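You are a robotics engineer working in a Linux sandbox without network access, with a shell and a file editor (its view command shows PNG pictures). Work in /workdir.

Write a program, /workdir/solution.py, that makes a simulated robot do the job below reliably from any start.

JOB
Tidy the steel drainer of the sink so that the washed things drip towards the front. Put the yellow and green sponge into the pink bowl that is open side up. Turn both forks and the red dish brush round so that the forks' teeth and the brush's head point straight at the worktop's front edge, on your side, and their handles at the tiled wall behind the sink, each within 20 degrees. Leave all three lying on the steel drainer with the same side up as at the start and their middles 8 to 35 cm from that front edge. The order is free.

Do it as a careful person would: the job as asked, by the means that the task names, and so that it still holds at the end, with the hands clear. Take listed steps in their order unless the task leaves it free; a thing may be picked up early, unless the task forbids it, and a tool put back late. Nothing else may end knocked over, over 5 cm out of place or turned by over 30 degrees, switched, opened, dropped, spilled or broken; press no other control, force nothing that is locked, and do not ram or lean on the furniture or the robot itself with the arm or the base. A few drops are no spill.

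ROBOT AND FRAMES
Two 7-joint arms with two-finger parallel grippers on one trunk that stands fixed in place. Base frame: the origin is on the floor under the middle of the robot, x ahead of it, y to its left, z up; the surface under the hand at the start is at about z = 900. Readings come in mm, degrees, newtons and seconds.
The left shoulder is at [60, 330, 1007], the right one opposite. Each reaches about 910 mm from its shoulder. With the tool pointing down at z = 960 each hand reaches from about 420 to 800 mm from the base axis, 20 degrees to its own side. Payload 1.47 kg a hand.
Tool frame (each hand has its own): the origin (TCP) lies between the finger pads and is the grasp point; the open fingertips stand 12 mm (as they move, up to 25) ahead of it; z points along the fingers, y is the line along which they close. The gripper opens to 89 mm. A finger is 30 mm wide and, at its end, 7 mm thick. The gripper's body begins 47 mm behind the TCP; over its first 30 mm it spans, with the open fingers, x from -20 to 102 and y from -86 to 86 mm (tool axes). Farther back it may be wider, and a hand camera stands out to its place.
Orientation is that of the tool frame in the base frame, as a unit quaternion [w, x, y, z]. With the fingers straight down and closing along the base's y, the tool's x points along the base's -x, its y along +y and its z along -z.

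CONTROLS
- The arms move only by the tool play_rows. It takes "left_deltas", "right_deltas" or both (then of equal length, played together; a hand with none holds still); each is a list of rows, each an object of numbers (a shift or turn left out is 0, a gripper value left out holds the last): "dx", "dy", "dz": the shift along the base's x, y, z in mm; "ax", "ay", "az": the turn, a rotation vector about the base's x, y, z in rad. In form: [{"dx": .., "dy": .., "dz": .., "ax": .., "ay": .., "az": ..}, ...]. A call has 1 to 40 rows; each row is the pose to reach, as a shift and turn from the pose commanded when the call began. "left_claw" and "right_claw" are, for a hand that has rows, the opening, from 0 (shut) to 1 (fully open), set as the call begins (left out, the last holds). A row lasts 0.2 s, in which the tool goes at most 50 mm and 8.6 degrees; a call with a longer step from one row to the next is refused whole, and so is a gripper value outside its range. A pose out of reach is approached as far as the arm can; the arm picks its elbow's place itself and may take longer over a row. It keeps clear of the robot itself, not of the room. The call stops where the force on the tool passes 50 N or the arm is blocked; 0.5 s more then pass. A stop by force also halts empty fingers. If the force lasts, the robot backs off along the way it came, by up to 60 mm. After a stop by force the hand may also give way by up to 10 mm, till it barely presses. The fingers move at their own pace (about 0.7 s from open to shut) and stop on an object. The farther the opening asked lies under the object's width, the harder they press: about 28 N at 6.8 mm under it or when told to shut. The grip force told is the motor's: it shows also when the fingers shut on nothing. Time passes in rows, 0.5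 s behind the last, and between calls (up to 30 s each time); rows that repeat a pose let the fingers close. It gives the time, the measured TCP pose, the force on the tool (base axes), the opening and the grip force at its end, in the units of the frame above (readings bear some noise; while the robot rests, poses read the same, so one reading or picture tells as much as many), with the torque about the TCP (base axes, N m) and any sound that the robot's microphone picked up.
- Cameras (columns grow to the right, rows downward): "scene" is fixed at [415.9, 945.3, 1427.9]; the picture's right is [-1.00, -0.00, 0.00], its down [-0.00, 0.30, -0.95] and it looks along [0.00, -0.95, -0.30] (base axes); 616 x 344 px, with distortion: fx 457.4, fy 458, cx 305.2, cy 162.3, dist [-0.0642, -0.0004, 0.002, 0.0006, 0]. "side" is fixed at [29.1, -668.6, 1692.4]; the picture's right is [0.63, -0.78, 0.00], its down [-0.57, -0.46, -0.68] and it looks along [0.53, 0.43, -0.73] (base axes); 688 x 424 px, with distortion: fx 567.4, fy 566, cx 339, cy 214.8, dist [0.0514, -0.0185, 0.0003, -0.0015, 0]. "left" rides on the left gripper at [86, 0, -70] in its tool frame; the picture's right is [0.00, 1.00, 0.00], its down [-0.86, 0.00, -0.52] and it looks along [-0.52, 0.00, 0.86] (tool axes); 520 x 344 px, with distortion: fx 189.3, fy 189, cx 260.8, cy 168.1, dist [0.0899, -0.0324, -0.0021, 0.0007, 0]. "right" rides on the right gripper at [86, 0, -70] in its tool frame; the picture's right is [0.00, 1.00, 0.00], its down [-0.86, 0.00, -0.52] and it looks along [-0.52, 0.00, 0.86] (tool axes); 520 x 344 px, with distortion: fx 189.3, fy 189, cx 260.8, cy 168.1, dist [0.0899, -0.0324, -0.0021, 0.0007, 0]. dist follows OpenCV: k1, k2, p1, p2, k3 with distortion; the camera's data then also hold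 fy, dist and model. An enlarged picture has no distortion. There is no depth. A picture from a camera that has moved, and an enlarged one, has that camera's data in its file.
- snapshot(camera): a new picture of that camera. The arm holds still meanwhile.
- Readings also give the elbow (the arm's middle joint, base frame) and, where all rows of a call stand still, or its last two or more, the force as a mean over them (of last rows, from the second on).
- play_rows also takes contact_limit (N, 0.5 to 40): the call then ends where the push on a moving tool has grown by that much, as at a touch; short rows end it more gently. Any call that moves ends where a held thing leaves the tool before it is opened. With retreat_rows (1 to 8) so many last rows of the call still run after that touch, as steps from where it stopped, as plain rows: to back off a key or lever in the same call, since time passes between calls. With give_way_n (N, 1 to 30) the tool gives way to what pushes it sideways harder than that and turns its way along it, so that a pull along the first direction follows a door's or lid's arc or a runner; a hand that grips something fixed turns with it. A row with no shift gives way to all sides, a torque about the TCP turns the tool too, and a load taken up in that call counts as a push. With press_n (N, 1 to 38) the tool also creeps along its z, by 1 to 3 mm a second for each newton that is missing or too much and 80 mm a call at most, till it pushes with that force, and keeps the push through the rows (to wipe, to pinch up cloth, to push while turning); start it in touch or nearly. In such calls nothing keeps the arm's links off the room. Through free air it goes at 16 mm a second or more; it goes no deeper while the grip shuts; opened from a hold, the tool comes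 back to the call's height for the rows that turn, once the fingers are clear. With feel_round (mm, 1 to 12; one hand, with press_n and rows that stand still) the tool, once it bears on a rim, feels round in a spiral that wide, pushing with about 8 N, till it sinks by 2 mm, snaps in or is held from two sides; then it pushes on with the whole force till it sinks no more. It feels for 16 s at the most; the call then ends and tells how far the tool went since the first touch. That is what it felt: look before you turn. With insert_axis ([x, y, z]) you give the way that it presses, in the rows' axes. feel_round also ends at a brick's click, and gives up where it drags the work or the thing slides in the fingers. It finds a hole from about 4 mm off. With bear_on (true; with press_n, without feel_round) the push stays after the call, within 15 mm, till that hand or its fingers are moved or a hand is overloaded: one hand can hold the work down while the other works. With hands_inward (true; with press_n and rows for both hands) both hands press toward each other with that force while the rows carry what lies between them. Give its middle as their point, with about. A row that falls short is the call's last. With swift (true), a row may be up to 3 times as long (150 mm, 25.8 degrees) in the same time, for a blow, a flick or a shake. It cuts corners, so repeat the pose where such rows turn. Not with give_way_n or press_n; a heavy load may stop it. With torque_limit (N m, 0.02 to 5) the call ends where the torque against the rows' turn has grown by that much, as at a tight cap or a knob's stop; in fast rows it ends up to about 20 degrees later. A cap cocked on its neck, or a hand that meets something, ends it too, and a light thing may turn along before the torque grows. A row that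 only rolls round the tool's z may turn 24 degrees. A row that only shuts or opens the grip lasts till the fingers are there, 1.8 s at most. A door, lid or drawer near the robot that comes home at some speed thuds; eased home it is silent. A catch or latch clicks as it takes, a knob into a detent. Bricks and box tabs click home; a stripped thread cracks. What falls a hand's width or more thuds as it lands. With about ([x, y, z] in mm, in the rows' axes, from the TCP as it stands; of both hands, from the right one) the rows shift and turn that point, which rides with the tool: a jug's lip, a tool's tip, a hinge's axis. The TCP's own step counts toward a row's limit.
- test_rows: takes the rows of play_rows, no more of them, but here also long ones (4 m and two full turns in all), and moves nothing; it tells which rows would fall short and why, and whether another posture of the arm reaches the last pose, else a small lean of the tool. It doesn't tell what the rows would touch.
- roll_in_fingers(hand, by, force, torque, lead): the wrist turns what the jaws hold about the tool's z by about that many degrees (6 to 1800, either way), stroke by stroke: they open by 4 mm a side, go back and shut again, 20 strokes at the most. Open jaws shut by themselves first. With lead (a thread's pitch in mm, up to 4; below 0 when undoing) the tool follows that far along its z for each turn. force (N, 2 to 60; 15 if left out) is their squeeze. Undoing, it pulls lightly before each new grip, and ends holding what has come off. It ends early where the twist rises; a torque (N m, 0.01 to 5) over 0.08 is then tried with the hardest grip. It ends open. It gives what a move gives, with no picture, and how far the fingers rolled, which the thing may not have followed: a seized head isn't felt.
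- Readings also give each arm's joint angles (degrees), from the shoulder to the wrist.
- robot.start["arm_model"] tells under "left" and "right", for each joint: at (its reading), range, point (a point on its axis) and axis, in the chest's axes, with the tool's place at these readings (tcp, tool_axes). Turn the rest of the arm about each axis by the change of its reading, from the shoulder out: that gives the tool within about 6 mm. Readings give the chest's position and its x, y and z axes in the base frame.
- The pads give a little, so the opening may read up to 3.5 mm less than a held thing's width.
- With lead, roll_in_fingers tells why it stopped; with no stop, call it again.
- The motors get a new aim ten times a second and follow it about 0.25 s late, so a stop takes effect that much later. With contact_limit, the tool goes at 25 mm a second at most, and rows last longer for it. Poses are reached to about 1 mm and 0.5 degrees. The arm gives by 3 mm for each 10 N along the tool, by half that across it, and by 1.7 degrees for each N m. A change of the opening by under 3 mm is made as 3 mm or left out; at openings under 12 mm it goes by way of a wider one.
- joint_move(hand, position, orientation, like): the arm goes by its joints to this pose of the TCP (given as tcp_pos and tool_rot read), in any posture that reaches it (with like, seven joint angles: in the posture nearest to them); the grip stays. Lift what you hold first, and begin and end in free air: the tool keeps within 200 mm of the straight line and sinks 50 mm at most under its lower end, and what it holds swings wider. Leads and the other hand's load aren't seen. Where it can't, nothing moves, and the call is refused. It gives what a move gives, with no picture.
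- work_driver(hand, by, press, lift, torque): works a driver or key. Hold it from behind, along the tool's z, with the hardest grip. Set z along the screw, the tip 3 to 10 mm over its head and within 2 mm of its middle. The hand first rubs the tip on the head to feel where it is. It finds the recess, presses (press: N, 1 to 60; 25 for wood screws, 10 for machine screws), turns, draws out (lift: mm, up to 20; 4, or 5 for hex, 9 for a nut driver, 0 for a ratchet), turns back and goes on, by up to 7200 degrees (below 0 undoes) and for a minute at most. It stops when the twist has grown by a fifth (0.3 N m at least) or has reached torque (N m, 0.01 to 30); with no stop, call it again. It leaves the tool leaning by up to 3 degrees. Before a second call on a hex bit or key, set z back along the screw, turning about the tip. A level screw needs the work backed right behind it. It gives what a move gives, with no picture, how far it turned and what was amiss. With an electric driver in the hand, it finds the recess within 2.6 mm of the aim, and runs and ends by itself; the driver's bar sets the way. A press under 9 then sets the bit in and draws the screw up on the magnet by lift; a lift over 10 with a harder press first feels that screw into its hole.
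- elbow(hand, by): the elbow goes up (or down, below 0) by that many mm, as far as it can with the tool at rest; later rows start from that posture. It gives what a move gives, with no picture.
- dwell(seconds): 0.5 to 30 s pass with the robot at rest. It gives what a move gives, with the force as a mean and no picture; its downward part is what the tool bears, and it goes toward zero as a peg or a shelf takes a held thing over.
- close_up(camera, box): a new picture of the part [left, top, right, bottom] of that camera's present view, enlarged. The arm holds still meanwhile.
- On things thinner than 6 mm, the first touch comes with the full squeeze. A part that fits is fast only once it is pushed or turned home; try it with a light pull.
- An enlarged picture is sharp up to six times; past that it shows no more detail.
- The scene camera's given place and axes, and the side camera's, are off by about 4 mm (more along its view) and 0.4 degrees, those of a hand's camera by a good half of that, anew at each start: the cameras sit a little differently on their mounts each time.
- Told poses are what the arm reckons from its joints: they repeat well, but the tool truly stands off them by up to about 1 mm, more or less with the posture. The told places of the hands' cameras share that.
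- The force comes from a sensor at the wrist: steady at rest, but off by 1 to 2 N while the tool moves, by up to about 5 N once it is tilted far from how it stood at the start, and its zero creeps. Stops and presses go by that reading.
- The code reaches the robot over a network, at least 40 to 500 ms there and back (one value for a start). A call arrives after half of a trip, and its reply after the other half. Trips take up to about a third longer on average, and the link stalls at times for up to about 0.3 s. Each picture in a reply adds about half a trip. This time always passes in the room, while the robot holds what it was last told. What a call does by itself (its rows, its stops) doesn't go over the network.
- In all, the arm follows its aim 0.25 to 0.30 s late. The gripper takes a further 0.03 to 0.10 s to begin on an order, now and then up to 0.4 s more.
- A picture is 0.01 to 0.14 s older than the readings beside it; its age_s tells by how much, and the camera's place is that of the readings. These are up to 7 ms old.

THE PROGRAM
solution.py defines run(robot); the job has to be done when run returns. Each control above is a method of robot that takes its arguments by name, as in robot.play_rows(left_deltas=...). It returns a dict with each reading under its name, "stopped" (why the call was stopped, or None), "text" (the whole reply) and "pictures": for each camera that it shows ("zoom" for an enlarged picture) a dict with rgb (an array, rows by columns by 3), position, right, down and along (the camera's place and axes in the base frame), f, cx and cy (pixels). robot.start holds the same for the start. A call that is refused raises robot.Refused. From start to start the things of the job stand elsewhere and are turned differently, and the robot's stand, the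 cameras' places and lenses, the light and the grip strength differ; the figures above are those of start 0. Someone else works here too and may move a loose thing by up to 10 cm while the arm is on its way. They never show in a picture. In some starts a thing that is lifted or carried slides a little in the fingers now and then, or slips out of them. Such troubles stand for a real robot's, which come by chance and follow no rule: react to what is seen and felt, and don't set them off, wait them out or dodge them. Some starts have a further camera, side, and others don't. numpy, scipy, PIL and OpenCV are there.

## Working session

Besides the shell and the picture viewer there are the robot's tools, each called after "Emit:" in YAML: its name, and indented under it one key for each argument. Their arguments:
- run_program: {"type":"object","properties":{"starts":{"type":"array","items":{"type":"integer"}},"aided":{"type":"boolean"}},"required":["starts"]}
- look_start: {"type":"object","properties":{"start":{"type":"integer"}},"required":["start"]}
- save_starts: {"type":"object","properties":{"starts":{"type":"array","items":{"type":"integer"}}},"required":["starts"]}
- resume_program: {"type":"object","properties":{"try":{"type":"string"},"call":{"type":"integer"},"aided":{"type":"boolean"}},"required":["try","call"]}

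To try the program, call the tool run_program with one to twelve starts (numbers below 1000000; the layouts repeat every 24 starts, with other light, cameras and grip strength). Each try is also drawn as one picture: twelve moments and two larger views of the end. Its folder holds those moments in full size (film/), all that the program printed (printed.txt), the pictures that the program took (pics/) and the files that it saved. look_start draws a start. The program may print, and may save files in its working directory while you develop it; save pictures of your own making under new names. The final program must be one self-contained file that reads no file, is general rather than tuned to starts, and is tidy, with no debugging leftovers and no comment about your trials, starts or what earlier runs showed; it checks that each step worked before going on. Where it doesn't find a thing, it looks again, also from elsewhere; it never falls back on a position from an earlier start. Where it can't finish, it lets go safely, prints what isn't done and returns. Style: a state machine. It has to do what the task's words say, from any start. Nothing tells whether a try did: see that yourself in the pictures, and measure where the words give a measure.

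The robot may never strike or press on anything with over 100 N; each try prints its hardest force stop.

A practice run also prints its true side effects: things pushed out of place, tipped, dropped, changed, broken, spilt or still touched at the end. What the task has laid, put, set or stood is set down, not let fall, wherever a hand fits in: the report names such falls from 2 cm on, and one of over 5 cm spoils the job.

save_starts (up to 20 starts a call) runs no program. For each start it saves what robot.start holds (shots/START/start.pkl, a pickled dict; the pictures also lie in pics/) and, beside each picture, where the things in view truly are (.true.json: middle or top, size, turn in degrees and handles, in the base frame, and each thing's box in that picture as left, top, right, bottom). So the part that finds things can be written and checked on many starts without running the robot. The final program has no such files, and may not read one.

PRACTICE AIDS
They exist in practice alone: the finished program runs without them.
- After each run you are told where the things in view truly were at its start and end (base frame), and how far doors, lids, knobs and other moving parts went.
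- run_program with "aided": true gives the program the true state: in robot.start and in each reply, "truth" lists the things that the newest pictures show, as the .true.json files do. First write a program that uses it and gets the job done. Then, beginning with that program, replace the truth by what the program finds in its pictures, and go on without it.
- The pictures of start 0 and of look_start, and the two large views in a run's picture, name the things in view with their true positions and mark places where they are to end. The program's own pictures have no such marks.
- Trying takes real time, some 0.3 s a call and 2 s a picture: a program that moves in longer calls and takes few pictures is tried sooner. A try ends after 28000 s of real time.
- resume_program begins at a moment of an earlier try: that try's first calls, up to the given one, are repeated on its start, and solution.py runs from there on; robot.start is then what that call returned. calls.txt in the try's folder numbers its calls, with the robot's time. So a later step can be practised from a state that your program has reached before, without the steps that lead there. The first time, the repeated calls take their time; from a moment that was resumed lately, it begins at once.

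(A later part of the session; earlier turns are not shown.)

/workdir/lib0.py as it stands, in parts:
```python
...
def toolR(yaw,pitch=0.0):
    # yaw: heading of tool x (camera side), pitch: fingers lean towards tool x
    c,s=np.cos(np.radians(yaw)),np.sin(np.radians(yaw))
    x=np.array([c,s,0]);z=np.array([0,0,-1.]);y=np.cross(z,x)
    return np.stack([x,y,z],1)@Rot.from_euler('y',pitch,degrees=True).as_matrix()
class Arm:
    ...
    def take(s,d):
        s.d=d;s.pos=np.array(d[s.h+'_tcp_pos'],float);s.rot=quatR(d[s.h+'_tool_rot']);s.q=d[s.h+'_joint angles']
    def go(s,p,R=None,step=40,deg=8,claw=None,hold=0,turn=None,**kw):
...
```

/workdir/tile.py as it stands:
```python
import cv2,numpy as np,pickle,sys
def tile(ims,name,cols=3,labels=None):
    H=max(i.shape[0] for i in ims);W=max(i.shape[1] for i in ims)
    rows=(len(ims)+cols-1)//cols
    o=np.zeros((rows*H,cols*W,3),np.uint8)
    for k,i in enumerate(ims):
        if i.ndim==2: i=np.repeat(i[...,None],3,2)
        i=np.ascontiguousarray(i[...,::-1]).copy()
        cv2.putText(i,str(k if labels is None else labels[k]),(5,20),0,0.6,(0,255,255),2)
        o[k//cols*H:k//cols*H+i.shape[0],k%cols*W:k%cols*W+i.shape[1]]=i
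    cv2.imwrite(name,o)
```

View /workdir/view/a.png

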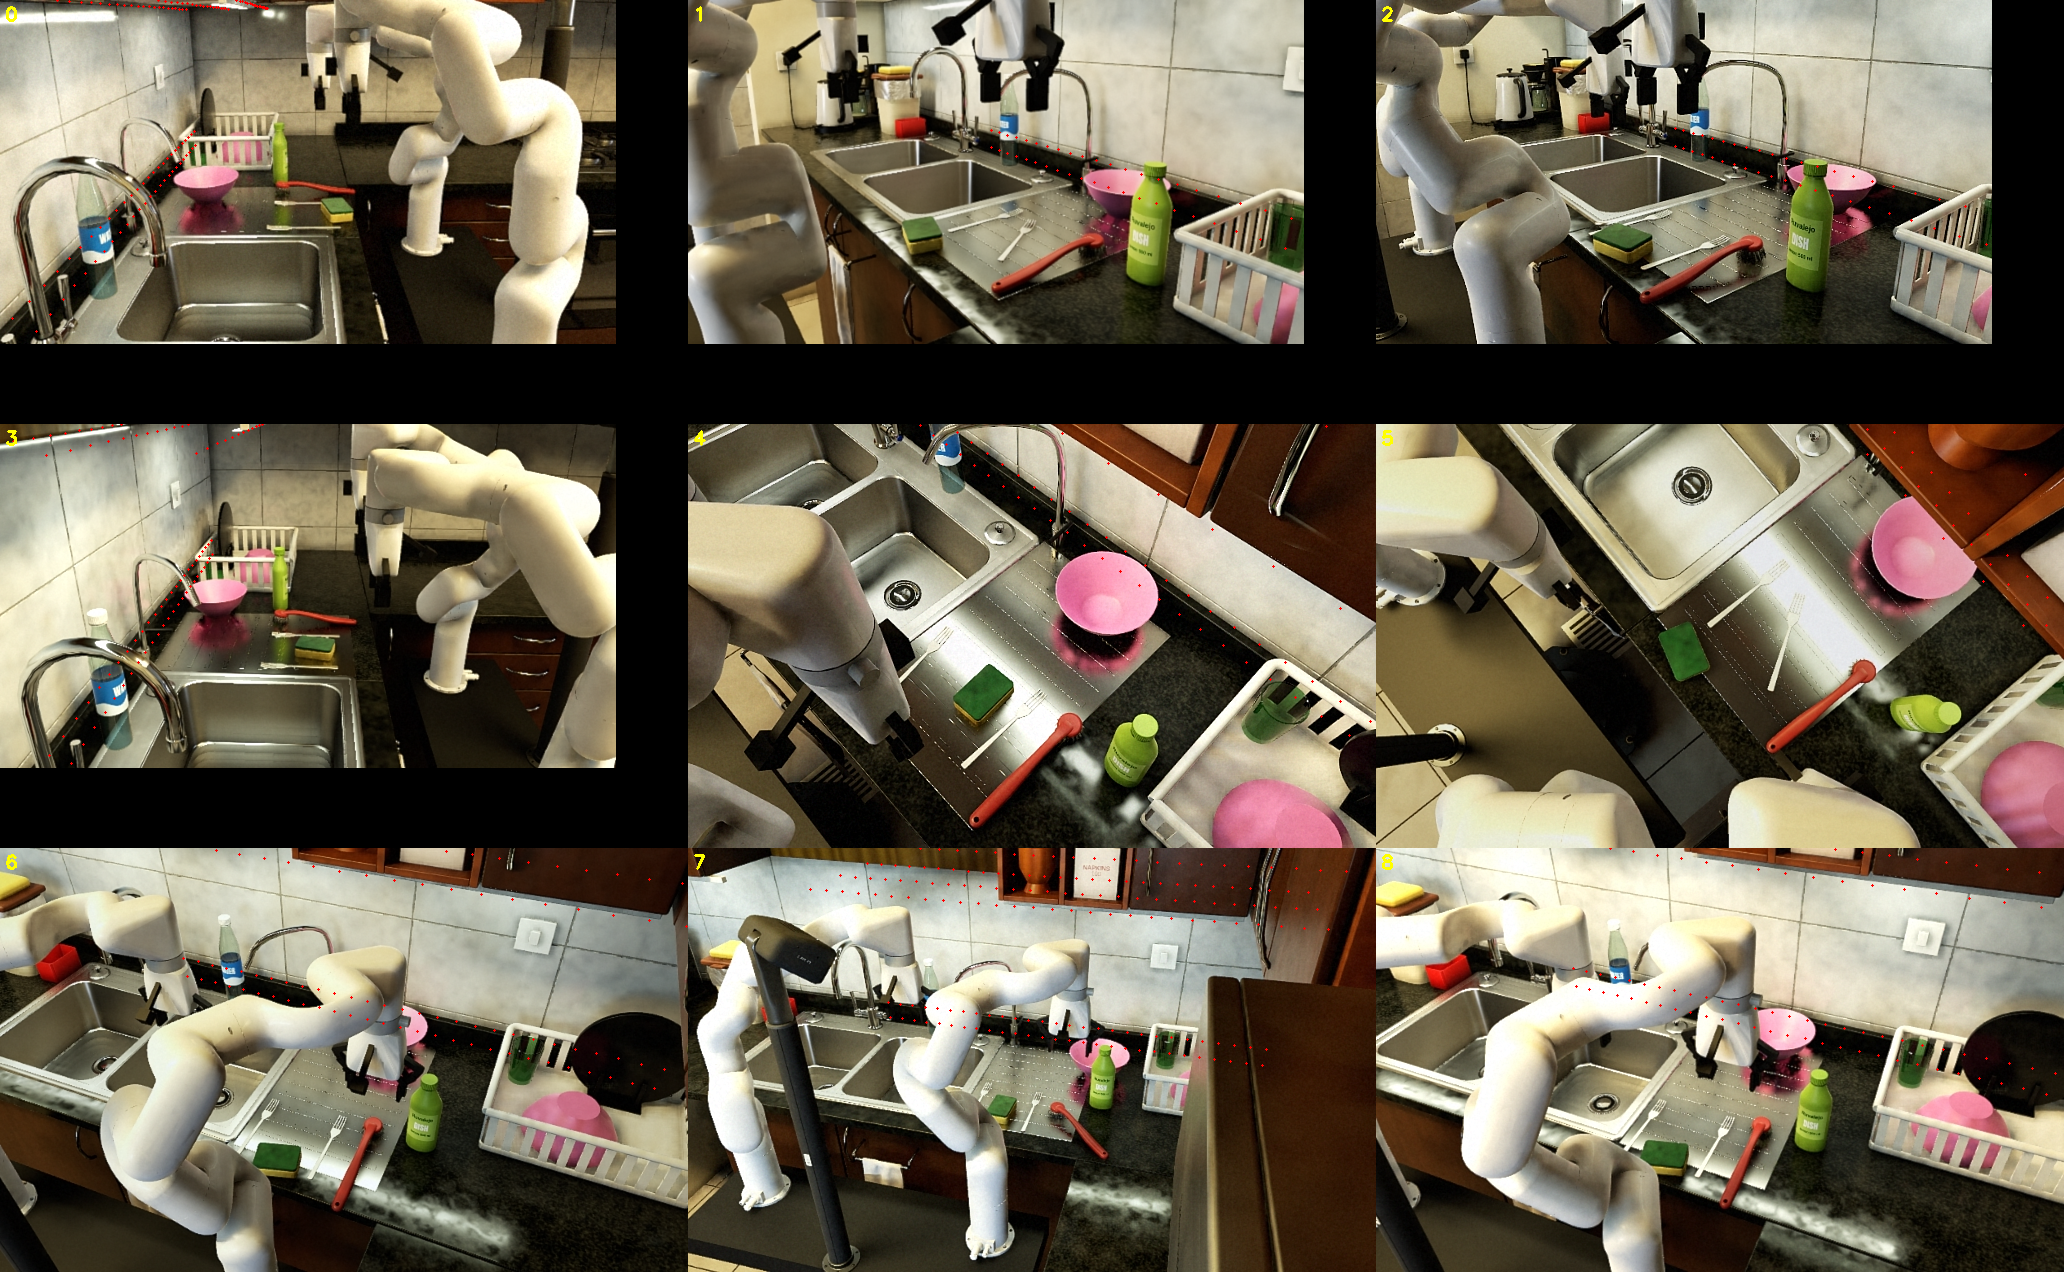

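```bash
cd /workdir; cat lib0.py > solution.py; cat >> solution.py <<'E'
def run(robot):
    pics=[]
    def snap(c,box=None):
        d=robot.snapshot(camera=c) if box is None else robot.close_up(camera=c,box=box)
        for k,p in d['pictures'].items():
            p['tcp']=a.pos.copy();p['rot']=a.rot.copy();p['truth']=d.get('truth')
            pics.append(p); print('PIC',len(pics)-1,k,p['rgb'].shape,p['f'])
        pickle.dump(pics,open('pics.pkl','wb'))
        return d
    def tr(d,n): print([ (t['centre'],t.get('yaw'),t.get('tilt'),t.get('corners')) for t in d.get('truth',[]) if t['name']==n])
    a=Arm(robot,'right'); l=Arm(robot,'left')
    l.go([330,300,1230])
    snap('scene',[262,215,362,245]); snap('scene',[268,170,368,205])
    a.go([400,-300,1180],turn=[0,0,np.pi])
    a.go([540,-270,1100],toolR(0,0)); snap('right'); snap('right',[130,20,390,192])
    d=robot.elbow(hand='right',by=200); a.take(d); print(d['text'])
    a.go([540,-270,1100],toolR(0,31)); snap('right')
    a.go([480,-270,1120],toolR(0,45)); snap('right')
    a.go([480,-270,1120],toolR(0,0)); snap('right')
    # sponge
    a.go([335,-217,1020],toolR(15+90,0)); snap('right')
    a.go([335,-217,960]); snap('right')
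    a.go([335,-217,930]); a.go([335,-217,930],claw=0.55,hold=4); print(a.d['text']);snap('right'); snap('side',[190,230,330,350])
    a.go([335,-217,960]); snap('right')
    a.go([560,-280,1030],toolR(0,0)); snap('right')
    a.go([715,-335,1030]); snap('right')
    a.go([715,-335,960]); snap('right')
    a.go([715,-335,925],step=4,contact_limit=2); snap('right'); snap('scene',[150,110,270,220])
    a.go(a.p,claw=0.78,hold=4)
    a.go([715,-335,1050]); tr(snap('right'),'sponge')
    # fork
    a.go([415,-300,1020],claw=0.35); snap('right')
    a.go([415,-300,960]); snap('right')
    a.go([415,-300,935]); a.go([415,-300,915],step=3,contact_limit=2); snap('right')
    a.go(a.p+[0,0,0.5],claw=0,hold=5); print(a.d['text']); snap('right')
    a.go(a.p+[0,0,18],step=10); tr(snap('right'),'fork'); snap('scene',[262,180,362,225])
    z=a.p[2]
    a.go([470,-230,z])
    for i in range(4): a.go([470,-230,z],turn=[0,0,-np.pi/4])
    tr(snap('right'),'fork')
    a.go([470,-230,915],step=3,contact_limit=2)
    a.go(a.p,claw=0.35,hold=3)
    a.go(a.p+[0,0,90]); tr(snap('right'),'fork')
    a.go([400,-300,1020],turn=[0,0,np.pi],claw=0.6)
    # brush
    a.go([384,-380,1020]); snap('right')
    a.go([384,-380,970]); snap('right')
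    a.go([384,-380,933]); snap('right')
    a.go(a.p,claw=0,hold=5); print(a.d['text']); tr(snap('right'),'dish brush')
    a.go(a.p+[0,0,22],step=10); tr(snap('right'),'dish brush'); snap('scene',[268,160,368,205])
    z=a.p[2]
    a.go([460,-280,z])
    for i in range(4): a.go([460,-280,z],turn=[0,0,-np.pi/4])
    a.go([480,-350,z]);tr(snap('right'),'dish brush')
    a.go([480,-350,925],step=3,contact_limit=2)
    a.go(a.p,claw=0.6,hold=3)
    a.go(a.p+[0,0,120]); tr(snap('right'),'dish brush')
    a.go([450,-270,1100],turn=[0,0,np.pi],claw=1)
    a.go([540,-270,1100]);snap('right')
E
```

```text
(no output)
```

Emit:
run_program:
  starts: [0]
  aided: true

```text
start 0: the program ran to its end; ended at 112 s after 84 calls; force stops 0; side effects: none; picture: runs/005_start0/film.png
truly, at the start (base frame, mm): sponge middle [335.0, -217.0, 918.0]; mixing bowl middle [715.0, -335.0, 941.0], turned -163.0 degrees; fork middle [425.0, -135.0, 906.0], turned -90.0 degrees; steel drainer top [500.0, -270.0, 902.0], turned -90.0 degrees; fork middle [415.0, -300.0, 906.0], turned -90.0 degrees; dish brush middle [394.0, -380.0, 921.0], turned 0.0 degrees; dish soap bottle middle [504.0, -490.0, 1000.0], turned -90.0 degrees
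truly, at the end (base frame, mm): sponge middle [714.0, -335.0, 940.0]; mixing bowl middle [715.0, -335.0, 941.0], turned -163.0 degrees; fork middle [425.0, -135.0, 906.0], turned -90.0 degrees; steel drainer top [500.0, -270.0, 902.0], turned -90.0 degrees; fork middle [470.0, -230.0, 906.0], turned 90.0 degrees; dish brush middle [472.0, -351.0, 922.0], turned -180.0 degrees; dish soap bottle middle [504.0, -490.0, 1000.0], turned -90.0 degrees; filter tap lever middle [849.0, -156.0, 985.0], turned to -0.0 degrees (shut 0.0, open 60.0); plug middle [804.0, -20.0, 918.0], turned -90.0 degrees; kitchen sink tap spout middle [732.0, 392.0, 1174.0], turned to 0.0 degrees (shut 0.0, open 60.0)
truly, parts that move: kitchen sink tap spout turns from 0 (shut) to 60 (open) degrees: 0 at the start, 0 to 0 on the way, 0 at the end; filter tap lever turns from 0 (shut) to 60 (open) degrees: -0 at the start, -0 to -0 on the way, -0 at the end; worktop lamp switch turns from -7 (shut) to 7 (open) degrees: 7 at the start, 7 to 7 on the way, 7 at the end; pan cupboard door turns from 0 (shut) to 100 (open) degrees: 0 at the start, 0 to 0 on the way, 0 at the end
right_elbow: [-12.8, -278.0, 1291.0]
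right joints allow a turn about the tool's z of: [240.0, -220.0]
chest position: [0.0, -0.1, 1006.9]
chest axes: [[1.0, 0.0, 0.0], [0.0, 1.0, 0.0], [0.0, 0.0, 1.0]]
PIC 29 right (344, 520, 3) 189.3
[([394.0, -379.0, 921.0], 0.0, 1, None)]
go [ 384. -380.  955.] -> [ 384.2 -380.2  954.9] stop None F [0.1, -0.3, -1.0] open 21.6 q [-26.0, -28.4, 15.4, 144.7, 8.4, 63.0, -16.1] t 86.5 []
PIC 30 right (344, 520, 3) 189.3
[([394.0, -379.0, 943.0], 0.0, 1, None)]
PIC 31 zoom (346, 616, 3) 2812.9
go [ 460. -280.  955.] -> [ 460.4 -279.4  954.7] stop None F [-0.5, 0.0, -0.7] open 21.6 q [-21.9, -13.4, 27.4, 131.5, 7.3, 60.5, 1.3] t 88.7 []
go [ 460. -280.  955.] -> [ 460.  -279.8  955.1] stop None F [0.1, 0.0, -0.8] open 21.6 q [-29.1, -14.4, 34.0, 131.4, 9.2, 60.9, 44.6] t 90.6 []
go [ 460. -280.  955.] -> [ 460.  -279.8  954.6] stop None F [-0.2, -0.1, -0.9] open 21.6 q [-34.1, -15.3, 38.6, 131.4, 10.8, 61.1, 88.0] t 92.6 []
go [ 460. -280.  955.] -> [ 459.9 -279.8  954.6] stop None F [-0.2, 0.0, -0.7] open 21.6 q [-41.9, -17.3, 45.7, 131.3, 14.0, 61.7, 130.8] t 94.5 []
go [ 460. -280.  955.] -> [ 459.9 -279.6  954.7] stop None F [0.0, -0.2, -0.9] open 21.6 q [-48.9, -20.0, 51.7, 131.3, 17.6, 62.4, 172.7] t 96.5 []
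go [ 480. -350.  955.] -> [ 480.3 -349.7  954.9] stop None F [-0.2, 0.1, -0.7] open 21.6 q [-54.1, -13.3, 48.5, 128.3, 11.4, 60.9, 167.9] t 97.6 []
PIC 32 right (344, 520, 3) 189.3
[([471.0, -351.0, 941.0], 180.0, 3, None)]
go [ 480. -350.  925.] -> [ 479.8 -350.3  938.1] stop stopped in row 8 (right hand): the force on the tool changed by as much as was asked; the commanded pose now lies on the row's line, as far along as the tool got F [-0.1, -0.3, -0.9] open 21.6 q [-54.2, -11.8, 49.2, 130.1, 10.5, 57.9, 168.7] t 100.2 []
go [ 479.8 -350.3  938.1] -> [ 479.9 -350.4  938.1] stop None F [0.0, -0.3, -0.2] open 53.2 q [-54.2, -11.8, 49.2, 130.1, 10.5, 57.9, 168.7] t 102.2 []
go [ 479.8 -350.3 1058.1] -> [ 480.3 -349.7 1058.1] stop None F [0.0, -0.2, -0.3] open 53.2 q [-53.0, -16.9, 43.6, 114.2, 11.9, 78.2, 166.9] t 103.6 []
PIC 33 right (344, 520, 3) 189.3
[([472.0, -351.0, 922.0], -180.0, 0, None)]
go [ 450. -270. 1100.] -> [ 450.1 -268.9 1099.9] stop None F [-0.3, -0.1, -0.2] open 88.8 q [-20.2, -17.9, 24.1, 111.6, 7.1, 84.7, 2.0] t 109.3 []
go [ 540. -270. 1100.] -> [ 540.2 -269.6 1100.3] stop None F [0.1, -0.1, -0.1] open 88.8 q [-19.6, 1.6, 27.3, 93.3, -0.8, 85.2, 7.8] t 111.4 []
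PIC 34 right (344, 520, 3) 189.3
```

```bash
cd /workdir; grep -E "^go|^\[|right_(open|finger|elbow|wrist|joint)|allow" runs/005_start0/printed.txt | sed 's/stop stopped in row \([0-9]*\).*tool got/STOP \1/; s/stop None //' | cut -c1-200 | head -75; python3 -c "
from tile import *
P=pickle.load(open('runs/005_start0/pics.pkl','rb'))
ix=[0,1,2,3,4,5,6,7,8,9,10,11]
tile([P[i]['rgb'] for i in ix],'view/a.png',3,ix)
ix=range(12,24)
tile([P[i]['rgb'] for i in ix],'view/b.png',3,ix)
ix=range(24,35)
tile([P[i]['rgb'] for i in ix],'view/c.png',3,ix)
"
```

```text
go [ 330.  300. 1230.] -> [ 329.6  300.4 1229.5] F [0.0, -0.5, 0.0] open 88.8 q [32.1, -31.6, -14.3, 99.9, -7.7, 110.7, -162.9] t 2.5 []
go [ 400. -300. 1180.] -> [ 400.5 -299.3 1180. ] F [0.0, -0.2, 0.1] open 88.8 q [-22.8, -24.1, 19.6, 103.3, 7.8, 99.2, -3.5] t 8.5 []
go [ 540. -270. 1100.] -> [ 540.  -269.5 1098.9] F [0.2, -0.1, -0.3] open 88.8 q [-20.3, 1.5, 28.0, 93.7, -0.9, 84.9, 8.0] t 10.4 []
right_wrist_force: [0.0, 0.0, -0.1]
right_wrist_torque: [0.0, 0.0, 0.0]
right_opening: 88.8
right_finger_force: 0.1
right_joint angles: [-20.3, 1.5, 28.0, 93.6, -0.9, 84.9, 8.0]
right_elbow: [119.0, -326.0, 1299.1]
go [ 540. -270. 1100.] -> [ 540.7 -270.7 1099.6] F [0.7, 1.5, -0.3] open 88.8 q [-20.8, -23.6, 25.4, 127.8, 10.2, 43.3, 0.0] t 13.7 []
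go [ 480. -270. 1120.] -> [ 479.7 -270.6 1119.7] F [1.4, 1.7, 0.6] open 88.8 q [-13.5, -44.0, 20.7, 146.8, 17.0, 30.7, -3.4] t 15.2 []
go [ 480. -270. 1120.] -> [ 480.1 -269.6 1120.1] F [0.1, 0.1, 0.0] open 88.8 q [-19.5, -10.8, 24.3, 102.2, 4.4, 87.5, 4.3] t 17.5 []
go [ 335. -217. 1020.] -> [ 335.  -216.8 1019.6] F [0.1, -0.3, 0.0] open 88.8 q [6.2, -37.1, 12.7, 140.1, 7.5, 76.4, -90.5] t 21.4 []
go [ 335. -217.  960.] -> [ 335.  -216.6  959.2] F [0.0, -0.2, 0.2] open 88.8 q [5.7, -35.5, 14.8, 148.8, 9.0, 66.1, -90.9] t 22.9 []
go [ 335. -217.  930.] -> [ 334.9 -216.5  929.8] F [0.2, 0.0, 0.1] open 88.8 q [6.1, -33.7, 15.4, 152.6, 9.5, 60.5, -90.7] t 24.2 []
go [ 335. -217.  930.] -> [ 335.1 -216.5  931. ] F [-0.1, 0.2, 2.8] open 50.8 q [6.2, -34.0, 15.1, 152.7, 9.6, 60.4, -90.9] t 27.3 []
right_wrist_force: [-0.1, 0.2, 2.8]
right_wrist_torque: [0.04, 0.01, 0.01]
right_opening: 50.8
right_finger_force: 6.5
right_joint angles: [6.2, -34.0, 15.1, 152.7, 9.6, 60.4, -90.9]
right_elbow: [-62.0, -330.0, 1278.0]
right joints allow a turn about the tool's z of: [310.0, -150.0]
go [ 335. -217.  960.] -> [ 334.8 -217.4  959.6] F [0.2, -0.2, -0.1] open 50.8 q [6.2, -35.5, 14.1, 148.8, 8.8, 66.2, -90.8] t 28.9 []
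go [ 560. -280. 1030.] -> [ 559.8 -279.9 1029.2] F [0.0, 0.0, -0.2] open 50.8 q [-13.0, 4.9, 19.6, 101.1, -1.8, 74.4, 6.9] t 32.8 []
go [ 715. -335. 1030.] -> [ 715.4 -334.9 1029.4] F [0.1, -0.2, -0.5] open 50.8 q [-8.0, 45.2, 18.3, 42.3, -13.0, 94.0, 4.0] t 35.1 []
go [ 715. -335.  960.] -> [ 714.9 -334.8  960. ] F [0.0, -0.2, -0.1] open 50.8 q [-11.1, 41.0, 18.4, 61.3, -12.3, 79.4, 5.1] t 36.7 []
go [ 715. -335.  925.] -> [ 715.2 -334.3  948.8] STOP 5 F [0.2, -0.2, 1.6] open 50.8 q [-11.1, 41.2, 18.3, 62.8, -12.3, 77.8, 5.2] t 38.9 []
go [ 715.2 -334.3  948.8] -> [ 715.  -334.5  948.3] F [0.1, -0.1, 0.0] open 68.7 q [-11.2, 41.1, 18.3, 63.1, -12.3, 77.6, 5.2] t 41.5 []
go [ 715. -335. 1050.] -> [ 715.3 -335.2 1048.3] F [0.2, 0.0, -0.9] open 68.7 q [-5.5, 49.4, 16.5, 31.2, -12.7, 100.3, 2.8] t 42.8 []
[([714.0, -335.0, 940.0], None, None, [[759.0, -365.0, 952.0], [759.0, -305.0, 952.0], [669.0, -305.0, 928.0], [669.0, -365.0, 929.0]])]
go [ 415. -300. 1020.] -> [ 415.6 -300.2 1020.1] F [0.0, -0.2, -0.3] open 30.8 q [-17.5, -25.0, 18.8, 131.0, 8.1, 73.1, -2.8] t 46.5 []
go [ 415. -300.  960.] -> [ 415.6 -300.5  959.4] F [0.1, 0.1, 0.0] open 30.8 q [-17.0, -22.7, 19.8, 139.2, 8.3, 62.6, -2.5] t 48.0 []
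go [ 415. -300.  935.] -> [ 415.9 -300.5  934.4] F [0.0, -0.3, -0.1] open 30.8 q [-16.8, -20.9, 20.3, 142.1, 8.3, 58.1, -2.2] t 49.2 []
go [ 415. -300.  915.] -> [ 415.3 -301.   926.8] STOP 5 F [-0.3, -0.4, 0.5] open 30.8 q [-16.7, -20.4, 20.4, 143.0, 8.3, 56.6, -2.2] t 50.9 []
go [ 415.3 -301.   927.3] -> [ 415.6 -300.6  927.1] F [0.1, -0.1, -0.1] open 8.4 q [-16.7, -20.4, 20.4, 142.9, 8.2, 56.6, -2.1] t 53.8 []
right_wrist_force: [0.1, -0.1, -0.1]
right_wrist_torque: [0.02, 0.01, 0.01]
right_opening: 8.4
right_finger_force: 27.7
right_joint angles: [-16.7, -20.4, 20.4, 142.9, 8.2, 56.6, -2.1]
right_elbow: [12.1, -295.9, 1299.1]
right joints allow a turn about the tool's z of: [220.0, -180.0]
go [ 415.3 -301.   945.3] -> [ 414.6 -300.4  945.2] F [-0.1, -0.2, -0.4] open 8.4 q [-16.6, -22.0, 19.8, 141.1, 8.3, 60.0, -2.3] t 56.1 []
[([425.0, -135.0, 906.0], -90.0, 0, None), ([414.0, -300.0, 923.0], -90.0, 0, None)]
go [ 470.  -230.   945.3] -> [ 470.  -228.9  944.9] F [-0.2, -0.3, -0.3] open 8.4 q [-14.6, -8.4, 27.5, 128.8, 4.4, 58.8, 10.3] t 58.2 []
go [ 470.  -230.   945.3] -> [ 469.8 -229.4  944.9] F [-0.1, -0.3, -0.5] open 8.0 q [-17.4, -8.7, 30.0, 128.9, 5.2, 58.9, 54.7] t 60.1 []
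go [ 470.  -230.   945.3] -> [ 469.8 -229.5  944.7] F [-0.1, -0.2, -0.4] open 8.0 q [-20.3, -9.0, 32.8, 129.0, 5.7, 58.8, 99.2] t 62.1 []
go [ 470.  -230.   945.3] -> [ 469.4 -229.7  944.8] F [-0.1, -0.2, -0.5] open 8.0 q [-23.5, -9.6, 35.9, 129.1, 6.3, 58.8, 143.7] t 64.1 []
go [ 470.  -230.   945.3] -> [ 469.8 -229.3  944.6] F [0.1, -0.6, -0.3] open 8.0 q [-60.2, -22.6, 68.1, 128.2, 23.6, 62.7, 174.9] t 66.1 []
[([425.0, -135.0, 906.0], -90.0, 0, None), ([471.0, -229.0, 922.0], 90.0, 5, None)]
go [ 470. -230.  915.] -> [ 469.6 -229.7  927.1] STOP 9 F [0.0, -0.6, 0.6] open 8.0 q [-69.3, -31.3, 75.1, 129.0, 33.8, 64.2, 167.2] t 68.9 []
go [ 469.6 -229.7  927.1] -> [ 469.6 -229.6  927.1] F [0.0, -0.2, 0.0] open 30.8 q [-69.2, -31.3, 75.1, 129.0, 33.8, 64.2, 167.2] t 70.9 []
go [ 469.6 -229.7 1017.1] -> [ 469.2 -229.3 1016.8] F [-0.2, -0.1, -0.3] open 30.8 q [-67.2, -35.1, 65.1, 118.4, 32.0, 79.7, 166.8] t 72.2 []
[([425.0, -135.0, 906.0], -90.0, 0, None), ([470.0, -230.0, 906.0], 90.0, 0, None)]
go [ 400. -300. 1020.] -> [ 399.7 -300.5 1020. ] F [-0.1, -0.1, -0.4] open 54.0 q [-22.3, -29.4, 22.2, 133.6, 11.4, 74.1, -5.9] t 77.9 []
go [ 384. -380. 1020.] -> [ 383.6 -380.1 1019.8] F [-0.1, 0.1, -0.3] open 54.0 q [-27.1, -30.8, 14.6, 135.8, 8.1, 74.4, -16.6] t 79.3 []
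go [ 384. -380.  970.] -> [ 384.6 -380.   970.3] F [0.0, 0.0, 0.1] open 54.0 q [-26.5, -29.1, 15.5, 142.7, 8.4, 65.8, -16.3] t 80.8 []
go [ 384. -380.  933.] -> [ 383.9 -380.4  932.9] F [0.0, -0.3, -0.2] open 54.0 q [-26.1, -26.9, 16.0, 147.4, 8.7, 58.8, -16.1] t 82.1 []
go [ 384. -380.  933.] -> [ 383.5 -380.4  932.9] F [-0.1, -0.3, 0.0] open 21.6 q [-26.1, -27.0, 16.0, 147.5, 8.7, 58.8, -16.2] t 84.8 []
right_wrist_force: [-0.1, -0.3, 0.0]
right_wrist_torque: [0.05, -0.01, 0.0]
right_opening: 21.6
right_finger_force: 27.9
right_joint angles: [-26.1, -27.0, 16.0, 147.5, 8.7, 58.8, -16.2]
right_elbow: [-12.8, -278.0, 1291.0]
right joints allow a turn about the tool's z of: [240.0, -220.0]
[([394.0, -379.0, 921.0], 0.0, 1, None)]
go [ 384. -380.  955.] -> [ 384.2 -380.2  954.9] F [0.1, -0.3, -1.0] open 21.6 q [-26.0, -28.4, 15.4, 144.7, 8.4, 63.0, -16.1] t 86.5 []
[([394.0, -379.0, 943.0], 0.0, 1, None)]
go [ 460. -280.  955.] -> [ 460.4 -279.4  954.7] F [-0.5, 0.0, -0.7] open 21.6 q [-21.9, -13.4, 27.4, 131.5, 7.3, 60.5, 1.3] t 88.7 []
go [ 460. -280.  955.] -> [ 460.  -279.8  955.1] F [0.1, 0.0, -0.8] open 21.6 q [-29.1, -14.4, 34.0, 131.4, 9.2, 60.9, 44.6] t 90.6 []
go [ 460. -280.  955.] -> [ 460.  -279.8  954.6] F [-0.2, -0.1, -0.9] open 21.6 q [-34.1, -15.3, 38.6, 131.4, 10.8, 61.1, 88.0] t 92.6 []
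go [ 460. -280.  955.] -> [ 459.9 -279.8  954.6] F [-0.2, 0.0, -0.7] open 21.6 q [-41.9, -17.3, 45.7, 131.3, 14.0, 61.7, 130.8] t 94.5 []
go [ 460. -280.  955.] -> [ 459.9 -279.6  954.7] F [0.0, -0.2, -0.9] open 21.6 q [-48.9, -20.0, 51.7, 131.3, 17.6, 62.4, 172.7] t 96.5 []
```

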